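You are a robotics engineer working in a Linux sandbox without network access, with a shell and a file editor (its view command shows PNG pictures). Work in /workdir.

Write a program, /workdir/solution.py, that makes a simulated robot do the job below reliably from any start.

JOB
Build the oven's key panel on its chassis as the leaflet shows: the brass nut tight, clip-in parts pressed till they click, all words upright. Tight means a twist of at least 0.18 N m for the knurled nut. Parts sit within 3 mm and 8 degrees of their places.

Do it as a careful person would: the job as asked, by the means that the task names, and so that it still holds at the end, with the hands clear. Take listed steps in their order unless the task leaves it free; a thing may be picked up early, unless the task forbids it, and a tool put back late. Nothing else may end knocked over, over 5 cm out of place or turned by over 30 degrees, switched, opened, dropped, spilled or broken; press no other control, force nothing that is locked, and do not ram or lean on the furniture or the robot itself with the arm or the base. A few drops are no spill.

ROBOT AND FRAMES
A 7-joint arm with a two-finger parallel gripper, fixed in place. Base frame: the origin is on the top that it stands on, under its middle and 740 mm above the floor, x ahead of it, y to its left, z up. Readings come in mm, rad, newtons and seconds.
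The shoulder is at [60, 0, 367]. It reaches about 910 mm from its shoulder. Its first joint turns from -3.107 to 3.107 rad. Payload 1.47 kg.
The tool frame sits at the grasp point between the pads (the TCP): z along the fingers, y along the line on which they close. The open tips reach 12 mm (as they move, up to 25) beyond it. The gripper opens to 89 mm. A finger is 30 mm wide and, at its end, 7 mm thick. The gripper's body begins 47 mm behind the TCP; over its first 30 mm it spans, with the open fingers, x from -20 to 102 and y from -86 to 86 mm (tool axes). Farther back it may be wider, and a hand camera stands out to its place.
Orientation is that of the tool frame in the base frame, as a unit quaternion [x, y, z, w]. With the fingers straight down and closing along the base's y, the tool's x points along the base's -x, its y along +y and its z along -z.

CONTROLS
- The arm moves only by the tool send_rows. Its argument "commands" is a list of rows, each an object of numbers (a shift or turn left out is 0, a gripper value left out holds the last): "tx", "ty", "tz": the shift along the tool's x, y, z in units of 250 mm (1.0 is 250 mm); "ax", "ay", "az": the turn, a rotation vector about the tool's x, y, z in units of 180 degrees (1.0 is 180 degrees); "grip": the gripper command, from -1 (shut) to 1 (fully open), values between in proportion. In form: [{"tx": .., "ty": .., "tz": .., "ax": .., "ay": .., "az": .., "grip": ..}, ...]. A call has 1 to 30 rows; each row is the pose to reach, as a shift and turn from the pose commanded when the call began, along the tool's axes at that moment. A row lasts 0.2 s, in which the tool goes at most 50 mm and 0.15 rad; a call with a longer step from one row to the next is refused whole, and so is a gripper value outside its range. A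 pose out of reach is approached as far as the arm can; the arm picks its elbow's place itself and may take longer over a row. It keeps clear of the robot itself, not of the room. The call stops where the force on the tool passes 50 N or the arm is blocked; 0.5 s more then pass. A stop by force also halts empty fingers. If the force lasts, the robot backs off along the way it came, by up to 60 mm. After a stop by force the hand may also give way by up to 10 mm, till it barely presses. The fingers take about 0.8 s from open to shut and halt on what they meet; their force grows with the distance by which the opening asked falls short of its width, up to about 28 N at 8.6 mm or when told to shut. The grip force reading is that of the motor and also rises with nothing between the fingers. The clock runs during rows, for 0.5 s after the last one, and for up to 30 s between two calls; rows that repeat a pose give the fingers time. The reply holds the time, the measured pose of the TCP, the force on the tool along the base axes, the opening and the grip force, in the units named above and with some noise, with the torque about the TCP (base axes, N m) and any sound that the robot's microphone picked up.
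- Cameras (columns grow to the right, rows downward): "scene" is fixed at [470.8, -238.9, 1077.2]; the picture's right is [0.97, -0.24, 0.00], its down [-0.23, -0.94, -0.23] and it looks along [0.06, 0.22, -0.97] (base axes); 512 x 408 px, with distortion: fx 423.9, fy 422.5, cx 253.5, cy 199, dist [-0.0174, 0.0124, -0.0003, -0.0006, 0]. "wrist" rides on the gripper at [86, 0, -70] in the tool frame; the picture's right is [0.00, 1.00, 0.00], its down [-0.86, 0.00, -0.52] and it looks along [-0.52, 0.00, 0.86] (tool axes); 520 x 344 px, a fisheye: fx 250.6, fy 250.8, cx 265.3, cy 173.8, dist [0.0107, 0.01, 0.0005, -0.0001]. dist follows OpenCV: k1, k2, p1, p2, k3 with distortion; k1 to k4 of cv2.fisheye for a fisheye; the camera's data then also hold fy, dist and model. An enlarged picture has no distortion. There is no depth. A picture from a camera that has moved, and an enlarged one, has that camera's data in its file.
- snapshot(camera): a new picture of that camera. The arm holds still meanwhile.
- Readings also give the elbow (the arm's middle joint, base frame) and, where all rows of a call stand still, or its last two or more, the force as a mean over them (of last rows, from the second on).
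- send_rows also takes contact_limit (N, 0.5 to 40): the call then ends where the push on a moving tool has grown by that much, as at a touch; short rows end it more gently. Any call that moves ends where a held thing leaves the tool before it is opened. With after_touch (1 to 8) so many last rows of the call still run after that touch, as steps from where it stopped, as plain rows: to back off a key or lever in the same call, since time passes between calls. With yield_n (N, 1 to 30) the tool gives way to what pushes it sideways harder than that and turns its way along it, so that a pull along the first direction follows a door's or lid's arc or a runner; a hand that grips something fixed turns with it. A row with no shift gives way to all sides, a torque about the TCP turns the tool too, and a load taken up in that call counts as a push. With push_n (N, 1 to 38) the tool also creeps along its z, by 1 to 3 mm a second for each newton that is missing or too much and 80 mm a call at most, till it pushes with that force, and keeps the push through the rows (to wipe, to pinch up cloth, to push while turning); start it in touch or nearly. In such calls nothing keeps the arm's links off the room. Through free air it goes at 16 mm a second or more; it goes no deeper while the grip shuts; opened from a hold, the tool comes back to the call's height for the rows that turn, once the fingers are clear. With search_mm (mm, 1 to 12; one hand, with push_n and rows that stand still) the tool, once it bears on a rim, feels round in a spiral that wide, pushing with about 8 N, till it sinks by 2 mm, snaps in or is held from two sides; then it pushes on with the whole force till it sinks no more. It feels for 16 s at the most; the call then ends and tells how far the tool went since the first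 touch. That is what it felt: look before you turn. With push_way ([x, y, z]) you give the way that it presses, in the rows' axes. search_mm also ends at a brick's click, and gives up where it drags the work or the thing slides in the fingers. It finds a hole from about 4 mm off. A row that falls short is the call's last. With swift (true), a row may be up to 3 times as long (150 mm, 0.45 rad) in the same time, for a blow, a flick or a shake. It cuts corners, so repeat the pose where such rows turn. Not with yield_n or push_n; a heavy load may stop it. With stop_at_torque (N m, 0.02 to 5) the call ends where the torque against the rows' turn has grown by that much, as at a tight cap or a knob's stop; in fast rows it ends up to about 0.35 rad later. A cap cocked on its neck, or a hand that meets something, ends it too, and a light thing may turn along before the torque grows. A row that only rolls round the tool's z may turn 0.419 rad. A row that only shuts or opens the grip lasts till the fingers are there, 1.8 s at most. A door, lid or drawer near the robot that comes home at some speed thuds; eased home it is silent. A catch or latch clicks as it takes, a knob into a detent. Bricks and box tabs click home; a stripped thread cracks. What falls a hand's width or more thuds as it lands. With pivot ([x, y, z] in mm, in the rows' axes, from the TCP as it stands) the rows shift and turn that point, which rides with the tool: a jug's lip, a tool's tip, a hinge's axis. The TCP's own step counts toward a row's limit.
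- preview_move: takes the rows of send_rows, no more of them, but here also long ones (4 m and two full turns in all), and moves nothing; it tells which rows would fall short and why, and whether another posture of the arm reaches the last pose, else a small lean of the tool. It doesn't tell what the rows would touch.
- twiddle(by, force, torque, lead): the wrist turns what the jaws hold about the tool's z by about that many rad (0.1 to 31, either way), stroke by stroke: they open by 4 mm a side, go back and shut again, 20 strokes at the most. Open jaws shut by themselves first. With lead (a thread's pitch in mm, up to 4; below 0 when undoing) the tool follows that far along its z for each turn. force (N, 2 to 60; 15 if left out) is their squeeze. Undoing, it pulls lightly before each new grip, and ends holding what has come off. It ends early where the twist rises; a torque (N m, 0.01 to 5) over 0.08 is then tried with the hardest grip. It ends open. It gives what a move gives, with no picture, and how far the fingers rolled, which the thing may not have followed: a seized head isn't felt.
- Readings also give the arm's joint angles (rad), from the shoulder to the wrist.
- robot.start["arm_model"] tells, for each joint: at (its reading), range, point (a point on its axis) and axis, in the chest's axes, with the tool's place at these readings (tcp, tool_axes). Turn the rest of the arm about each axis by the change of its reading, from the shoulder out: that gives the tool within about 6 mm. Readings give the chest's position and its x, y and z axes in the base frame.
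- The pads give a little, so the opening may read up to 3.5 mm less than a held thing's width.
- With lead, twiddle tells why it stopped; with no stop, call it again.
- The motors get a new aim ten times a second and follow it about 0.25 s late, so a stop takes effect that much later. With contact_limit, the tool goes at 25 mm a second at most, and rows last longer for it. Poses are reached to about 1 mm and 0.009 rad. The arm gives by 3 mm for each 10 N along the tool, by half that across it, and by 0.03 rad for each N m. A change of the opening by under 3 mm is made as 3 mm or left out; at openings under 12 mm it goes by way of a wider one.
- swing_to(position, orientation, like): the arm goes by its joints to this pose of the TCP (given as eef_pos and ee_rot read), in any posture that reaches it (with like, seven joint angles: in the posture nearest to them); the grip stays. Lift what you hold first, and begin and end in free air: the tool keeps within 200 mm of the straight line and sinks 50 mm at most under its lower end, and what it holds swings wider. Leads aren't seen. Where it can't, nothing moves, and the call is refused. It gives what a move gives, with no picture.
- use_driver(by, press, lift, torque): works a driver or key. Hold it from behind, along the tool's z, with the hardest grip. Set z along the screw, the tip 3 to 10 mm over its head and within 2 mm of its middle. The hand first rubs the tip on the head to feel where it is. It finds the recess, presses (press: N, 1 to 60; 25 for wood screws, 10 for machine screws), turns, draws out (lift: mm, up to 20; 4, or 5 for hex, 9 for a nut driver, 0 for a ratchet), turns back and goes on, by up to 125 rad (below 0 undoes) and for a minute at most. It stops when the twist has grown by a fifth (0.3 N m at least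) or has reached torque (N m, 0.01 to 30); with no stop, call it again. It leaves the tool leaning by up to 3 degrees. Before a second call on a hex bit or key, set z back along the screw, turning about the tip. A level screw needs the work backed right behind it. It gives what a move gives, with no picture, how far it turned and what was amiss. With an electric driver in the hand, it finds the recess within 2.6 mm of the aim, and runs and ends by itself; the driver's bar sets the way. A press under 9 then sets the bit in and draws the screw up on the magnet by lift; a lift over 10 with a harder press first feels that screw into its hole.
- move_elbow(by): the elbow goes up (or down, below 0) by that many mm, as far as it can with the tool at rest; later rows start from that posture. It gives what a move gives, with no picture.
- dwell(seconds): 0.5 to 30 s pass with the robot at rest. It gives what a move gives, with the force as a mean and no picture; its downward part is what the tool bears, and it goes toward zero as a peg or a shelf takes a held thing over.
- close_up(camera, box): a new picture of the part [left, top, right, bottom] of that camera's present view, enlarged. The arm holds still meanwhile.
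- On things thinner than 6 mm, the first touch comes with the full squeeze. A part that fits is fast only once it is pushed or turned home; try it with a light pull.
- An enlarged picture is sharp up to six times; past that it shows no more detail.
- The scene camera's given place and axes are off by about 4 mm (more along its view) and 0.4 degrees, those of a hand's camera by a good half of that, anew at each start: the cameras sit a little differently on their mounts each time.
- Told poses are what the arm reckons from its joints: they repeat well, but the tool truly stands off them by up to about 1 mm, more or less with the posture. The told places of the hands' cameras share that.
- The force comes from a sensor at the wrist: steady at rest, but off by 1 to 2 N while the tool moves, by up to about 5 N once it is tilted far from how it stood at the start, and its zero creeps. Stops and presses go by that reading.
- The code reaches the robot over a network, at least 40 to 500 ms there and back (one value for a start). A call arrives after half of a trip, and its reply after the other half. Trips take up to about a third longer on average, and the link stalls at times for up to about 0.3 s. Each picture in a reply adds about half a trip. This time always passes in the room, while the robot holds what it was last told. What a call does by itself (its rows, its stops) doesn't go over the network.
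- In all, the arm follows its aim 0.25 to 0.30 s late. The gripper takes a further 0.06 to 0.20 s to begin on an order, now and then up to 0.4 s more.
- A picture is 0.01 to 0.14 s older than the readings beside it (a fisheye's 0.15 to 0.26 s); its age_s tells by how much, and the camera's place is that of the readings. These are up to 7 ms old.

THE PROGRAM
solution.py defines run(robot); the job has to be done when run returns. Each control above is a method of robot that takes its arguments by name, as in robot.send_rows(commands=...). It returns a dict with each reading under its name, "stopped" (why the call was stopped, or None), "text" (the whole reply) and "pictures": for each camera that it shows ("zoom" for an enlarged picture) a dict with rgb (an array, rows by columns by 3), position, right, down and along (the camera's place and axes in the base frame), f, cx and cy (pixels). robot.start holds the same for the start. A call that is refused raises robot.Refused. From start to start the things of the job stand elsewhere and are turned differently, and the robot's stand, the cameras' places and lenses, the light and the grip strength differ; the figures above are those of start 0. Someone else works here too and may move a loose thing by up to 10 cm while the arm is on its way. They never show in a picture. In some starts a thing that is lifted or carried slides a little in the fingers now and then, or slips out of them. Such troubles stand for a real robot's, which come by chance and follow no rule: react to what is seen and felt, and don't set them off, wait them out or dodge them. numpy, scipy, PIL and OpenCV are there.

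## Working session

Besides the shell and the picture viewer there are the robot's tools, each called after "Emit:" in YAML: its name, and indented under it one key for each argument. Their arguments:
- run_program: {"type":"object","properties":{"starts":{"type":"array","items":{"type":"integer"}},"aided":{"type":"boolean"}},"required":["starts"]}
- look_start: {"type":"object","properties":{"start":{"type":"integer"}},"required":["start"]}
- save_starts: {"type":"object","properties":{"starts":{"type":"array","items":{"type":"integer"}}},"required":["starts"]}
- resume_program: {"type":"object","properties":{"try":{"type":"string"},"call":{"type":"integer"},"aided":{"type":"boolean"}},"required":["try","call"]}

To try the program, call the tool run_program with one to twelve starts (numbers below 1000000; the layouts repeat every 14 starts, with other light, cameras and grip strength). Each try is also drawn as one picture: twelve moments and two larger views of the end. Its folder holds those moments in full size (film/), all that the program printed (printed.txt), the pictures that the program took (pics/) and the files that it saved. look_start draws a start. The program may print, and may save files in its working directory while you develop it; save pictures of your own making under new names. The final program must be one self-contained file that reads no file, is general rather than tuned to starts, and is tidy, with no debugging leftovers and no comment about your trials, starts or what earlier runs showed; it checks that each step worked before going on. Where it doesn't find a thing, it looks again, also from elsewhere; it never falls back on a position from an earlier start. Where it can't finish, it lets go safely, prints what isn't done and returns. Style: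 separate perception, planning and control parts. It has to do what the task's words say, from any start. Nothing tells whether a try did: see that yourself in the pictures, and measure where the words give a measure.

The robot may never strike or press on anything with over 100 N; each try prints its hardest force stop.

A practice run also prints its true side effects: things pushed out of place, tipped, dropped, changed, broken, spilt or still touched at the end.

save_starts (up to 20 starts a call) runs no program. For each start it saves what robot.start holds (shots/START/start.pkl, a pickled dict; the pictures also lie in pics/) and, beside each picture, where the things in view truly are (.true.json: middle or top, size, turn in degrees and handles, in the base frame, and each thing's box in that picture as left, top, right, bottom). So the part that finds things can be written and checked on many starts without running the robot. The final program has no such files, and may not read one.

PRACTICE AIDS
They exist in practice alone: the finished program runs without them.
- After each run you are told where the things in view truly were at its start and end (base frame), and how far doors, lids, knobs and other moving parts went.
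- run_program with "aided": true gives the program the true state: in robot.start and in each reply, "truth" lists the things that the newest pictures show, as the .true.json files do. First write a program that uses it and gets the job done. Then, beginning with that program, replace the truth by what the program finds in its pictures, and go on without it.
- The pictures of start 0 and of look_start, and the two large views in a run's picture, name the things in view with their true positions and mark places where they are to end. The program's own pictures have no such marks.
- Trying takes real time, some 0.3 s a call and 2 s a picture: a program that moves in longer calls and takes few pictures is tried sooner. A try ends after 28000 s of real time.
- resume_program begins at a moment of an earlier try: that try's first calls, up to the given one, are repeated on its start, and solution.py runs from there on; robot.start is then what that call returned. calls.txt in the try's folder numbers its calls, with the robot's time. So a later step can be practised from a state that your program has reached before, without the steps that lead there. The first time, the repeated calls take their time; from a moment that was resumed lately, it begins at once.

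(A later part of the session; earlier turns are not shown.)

View /workdir/v/end_a.png

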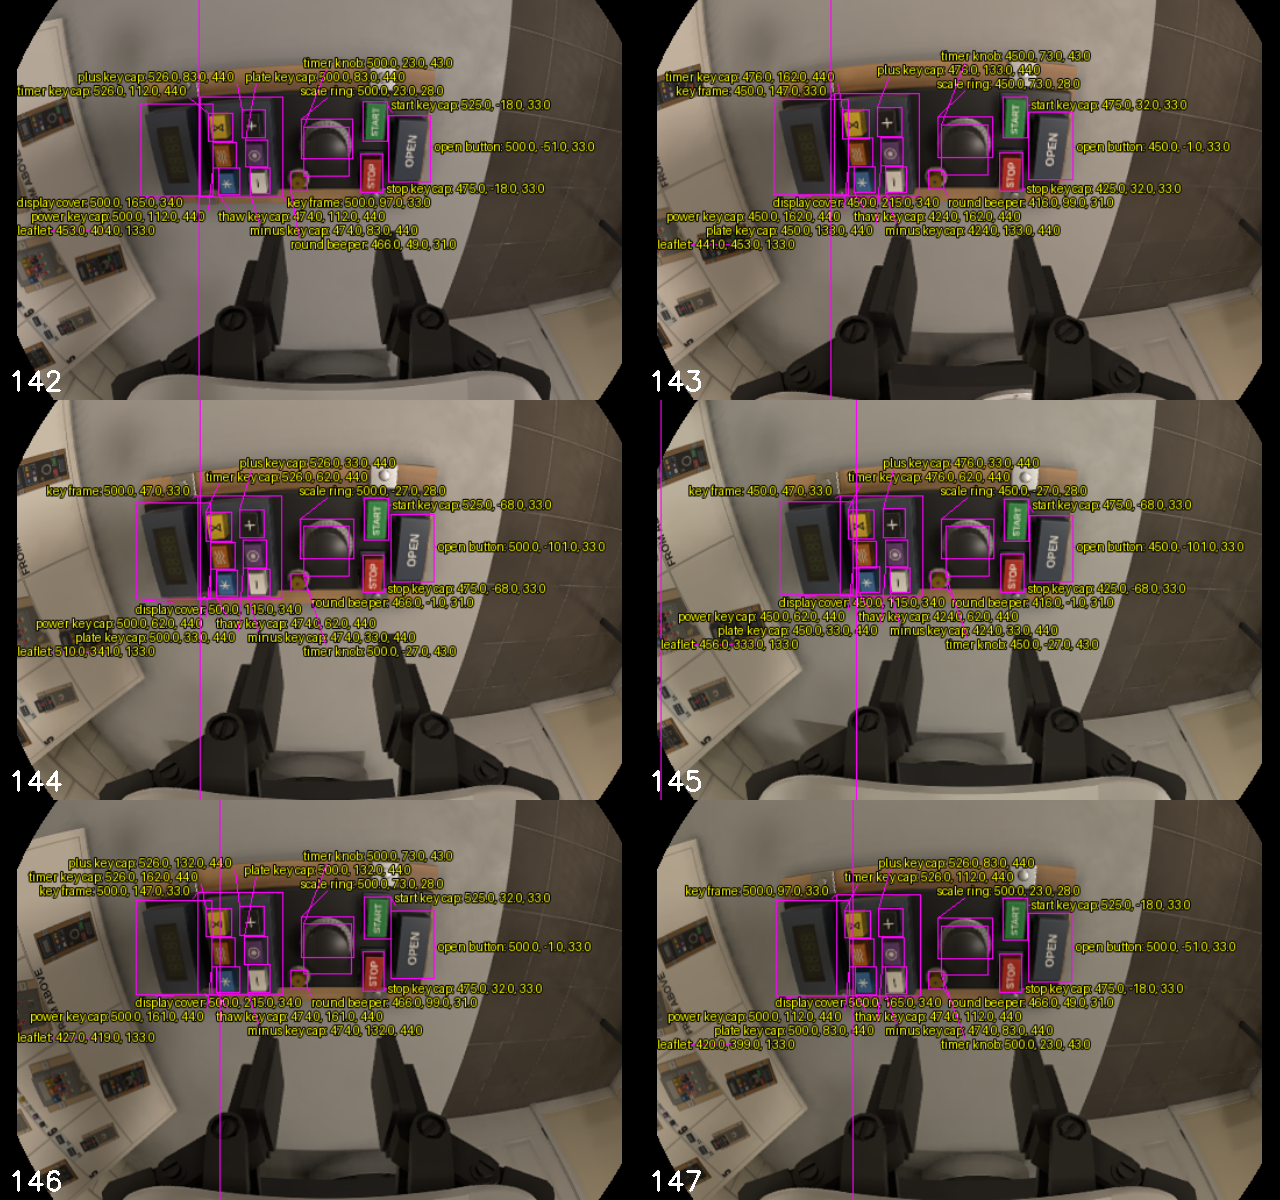

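View /workdir/v/end_b.png

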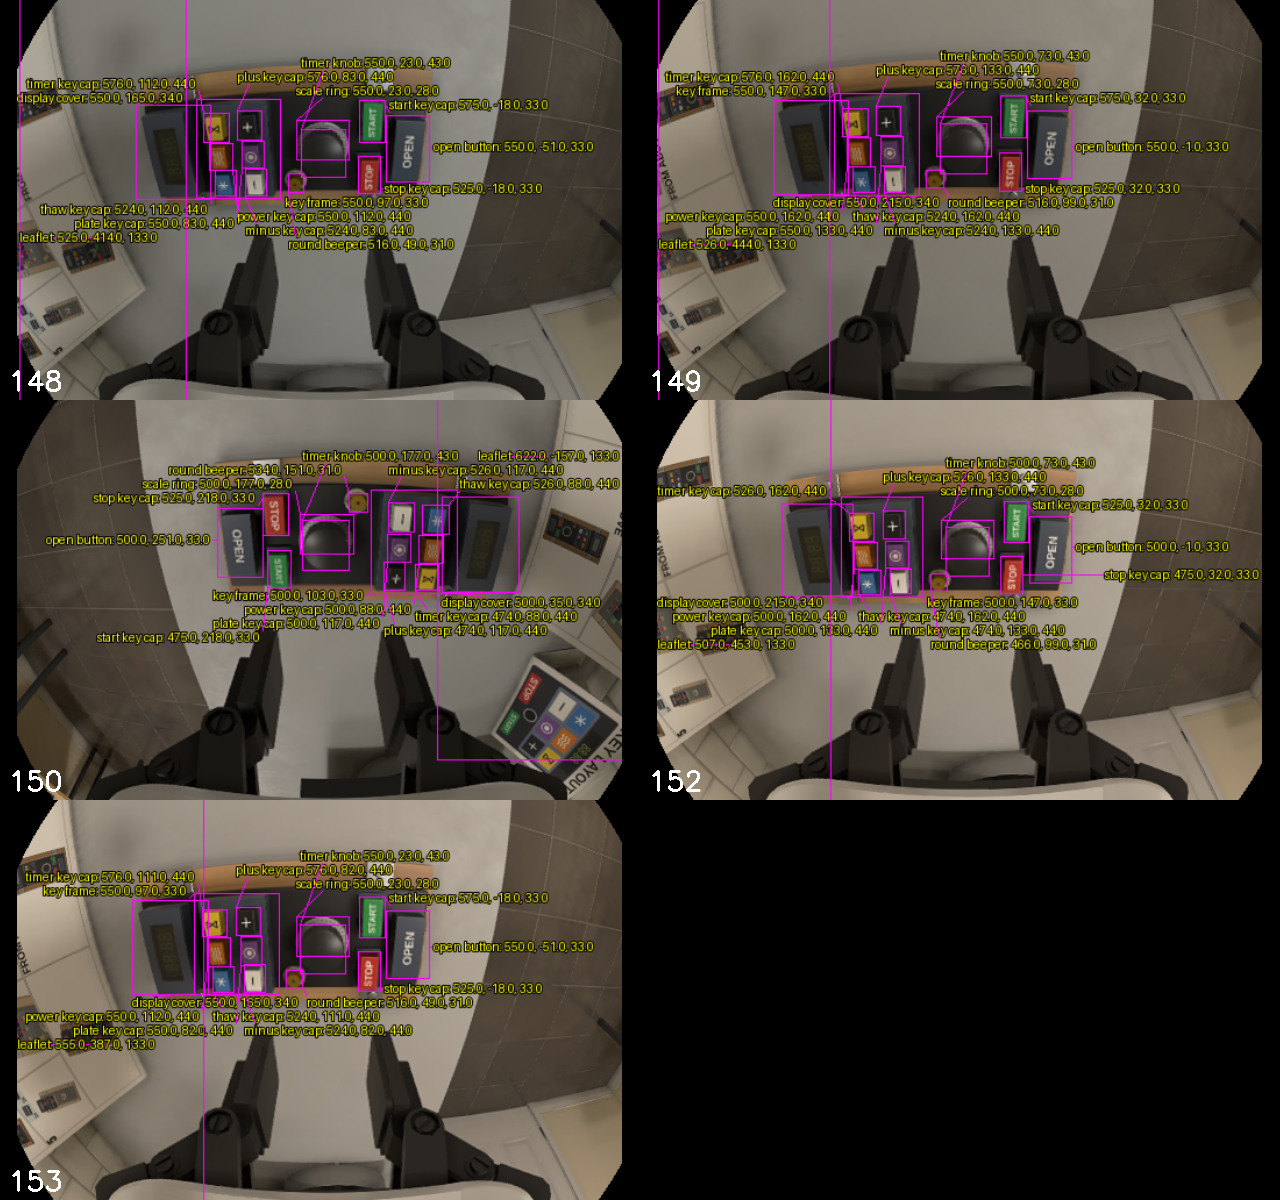

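```bash
cd /workdir && cmp solution.py runs/043_start153/solution.py && echo "identical to the tried file"; grep -nEi "open\(|pickle|truth|imwrite|debug|trial|run 0|start [0-9]|TODO" solution.py; grep -n "print(" solution.py; head -16 solution.py; cat runs/043_start*/printed.txt | sed 's/^[^:]*: //' | sort | uniq -c | sort -rn; grep -l "slipped" runs/043_start*/printed.txt | wc -l
```

```text
identical to the tried file
2137:                print(f"{part.name}: {setback}")
2467:        print(f"Stopped: {reason}")
2470:        print("Not done: " + ", ".join(part.name for part in surveyor.wanted))
2472:        print(f"The key panel is built, with the nut tight and {arm.sounds['snap']} clicks heard.")
"""Builds the microwave oven key panel on its chassis, in the order of the leaflet.

Lengths are in mm, angles in rad unless a name says otherwise, poses are 4x4 matrices.
The file has five parts: geometry, product data, perception, planning and control.
"""
import itertools
import re
from collections import Counter
from dataclasses import dataclass, field
from functools import cached_property, lru_cache

import cv2
import numpy as np
from scipy import ndimage, sparse
from scipy.spatial.transform import Rotation

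     12 it slipped out of the fingers
     11 The key panel is built, with the nut tight and 15 clicks heard.
      9 it is not where it was seen
      8 no way to take it was found
      5 it slid in the fingers
      2 the jaws did not get it
      2 its print can't be read
      1 the scale ring could not be fitted
      1 scale ring, left spring, right spring, knurled nut, key frame, display cover, blue cap, orange cap, yellow cap, white cap, purple cap, black cap, START key, STOP key, OPEN key, timer knob
5
```

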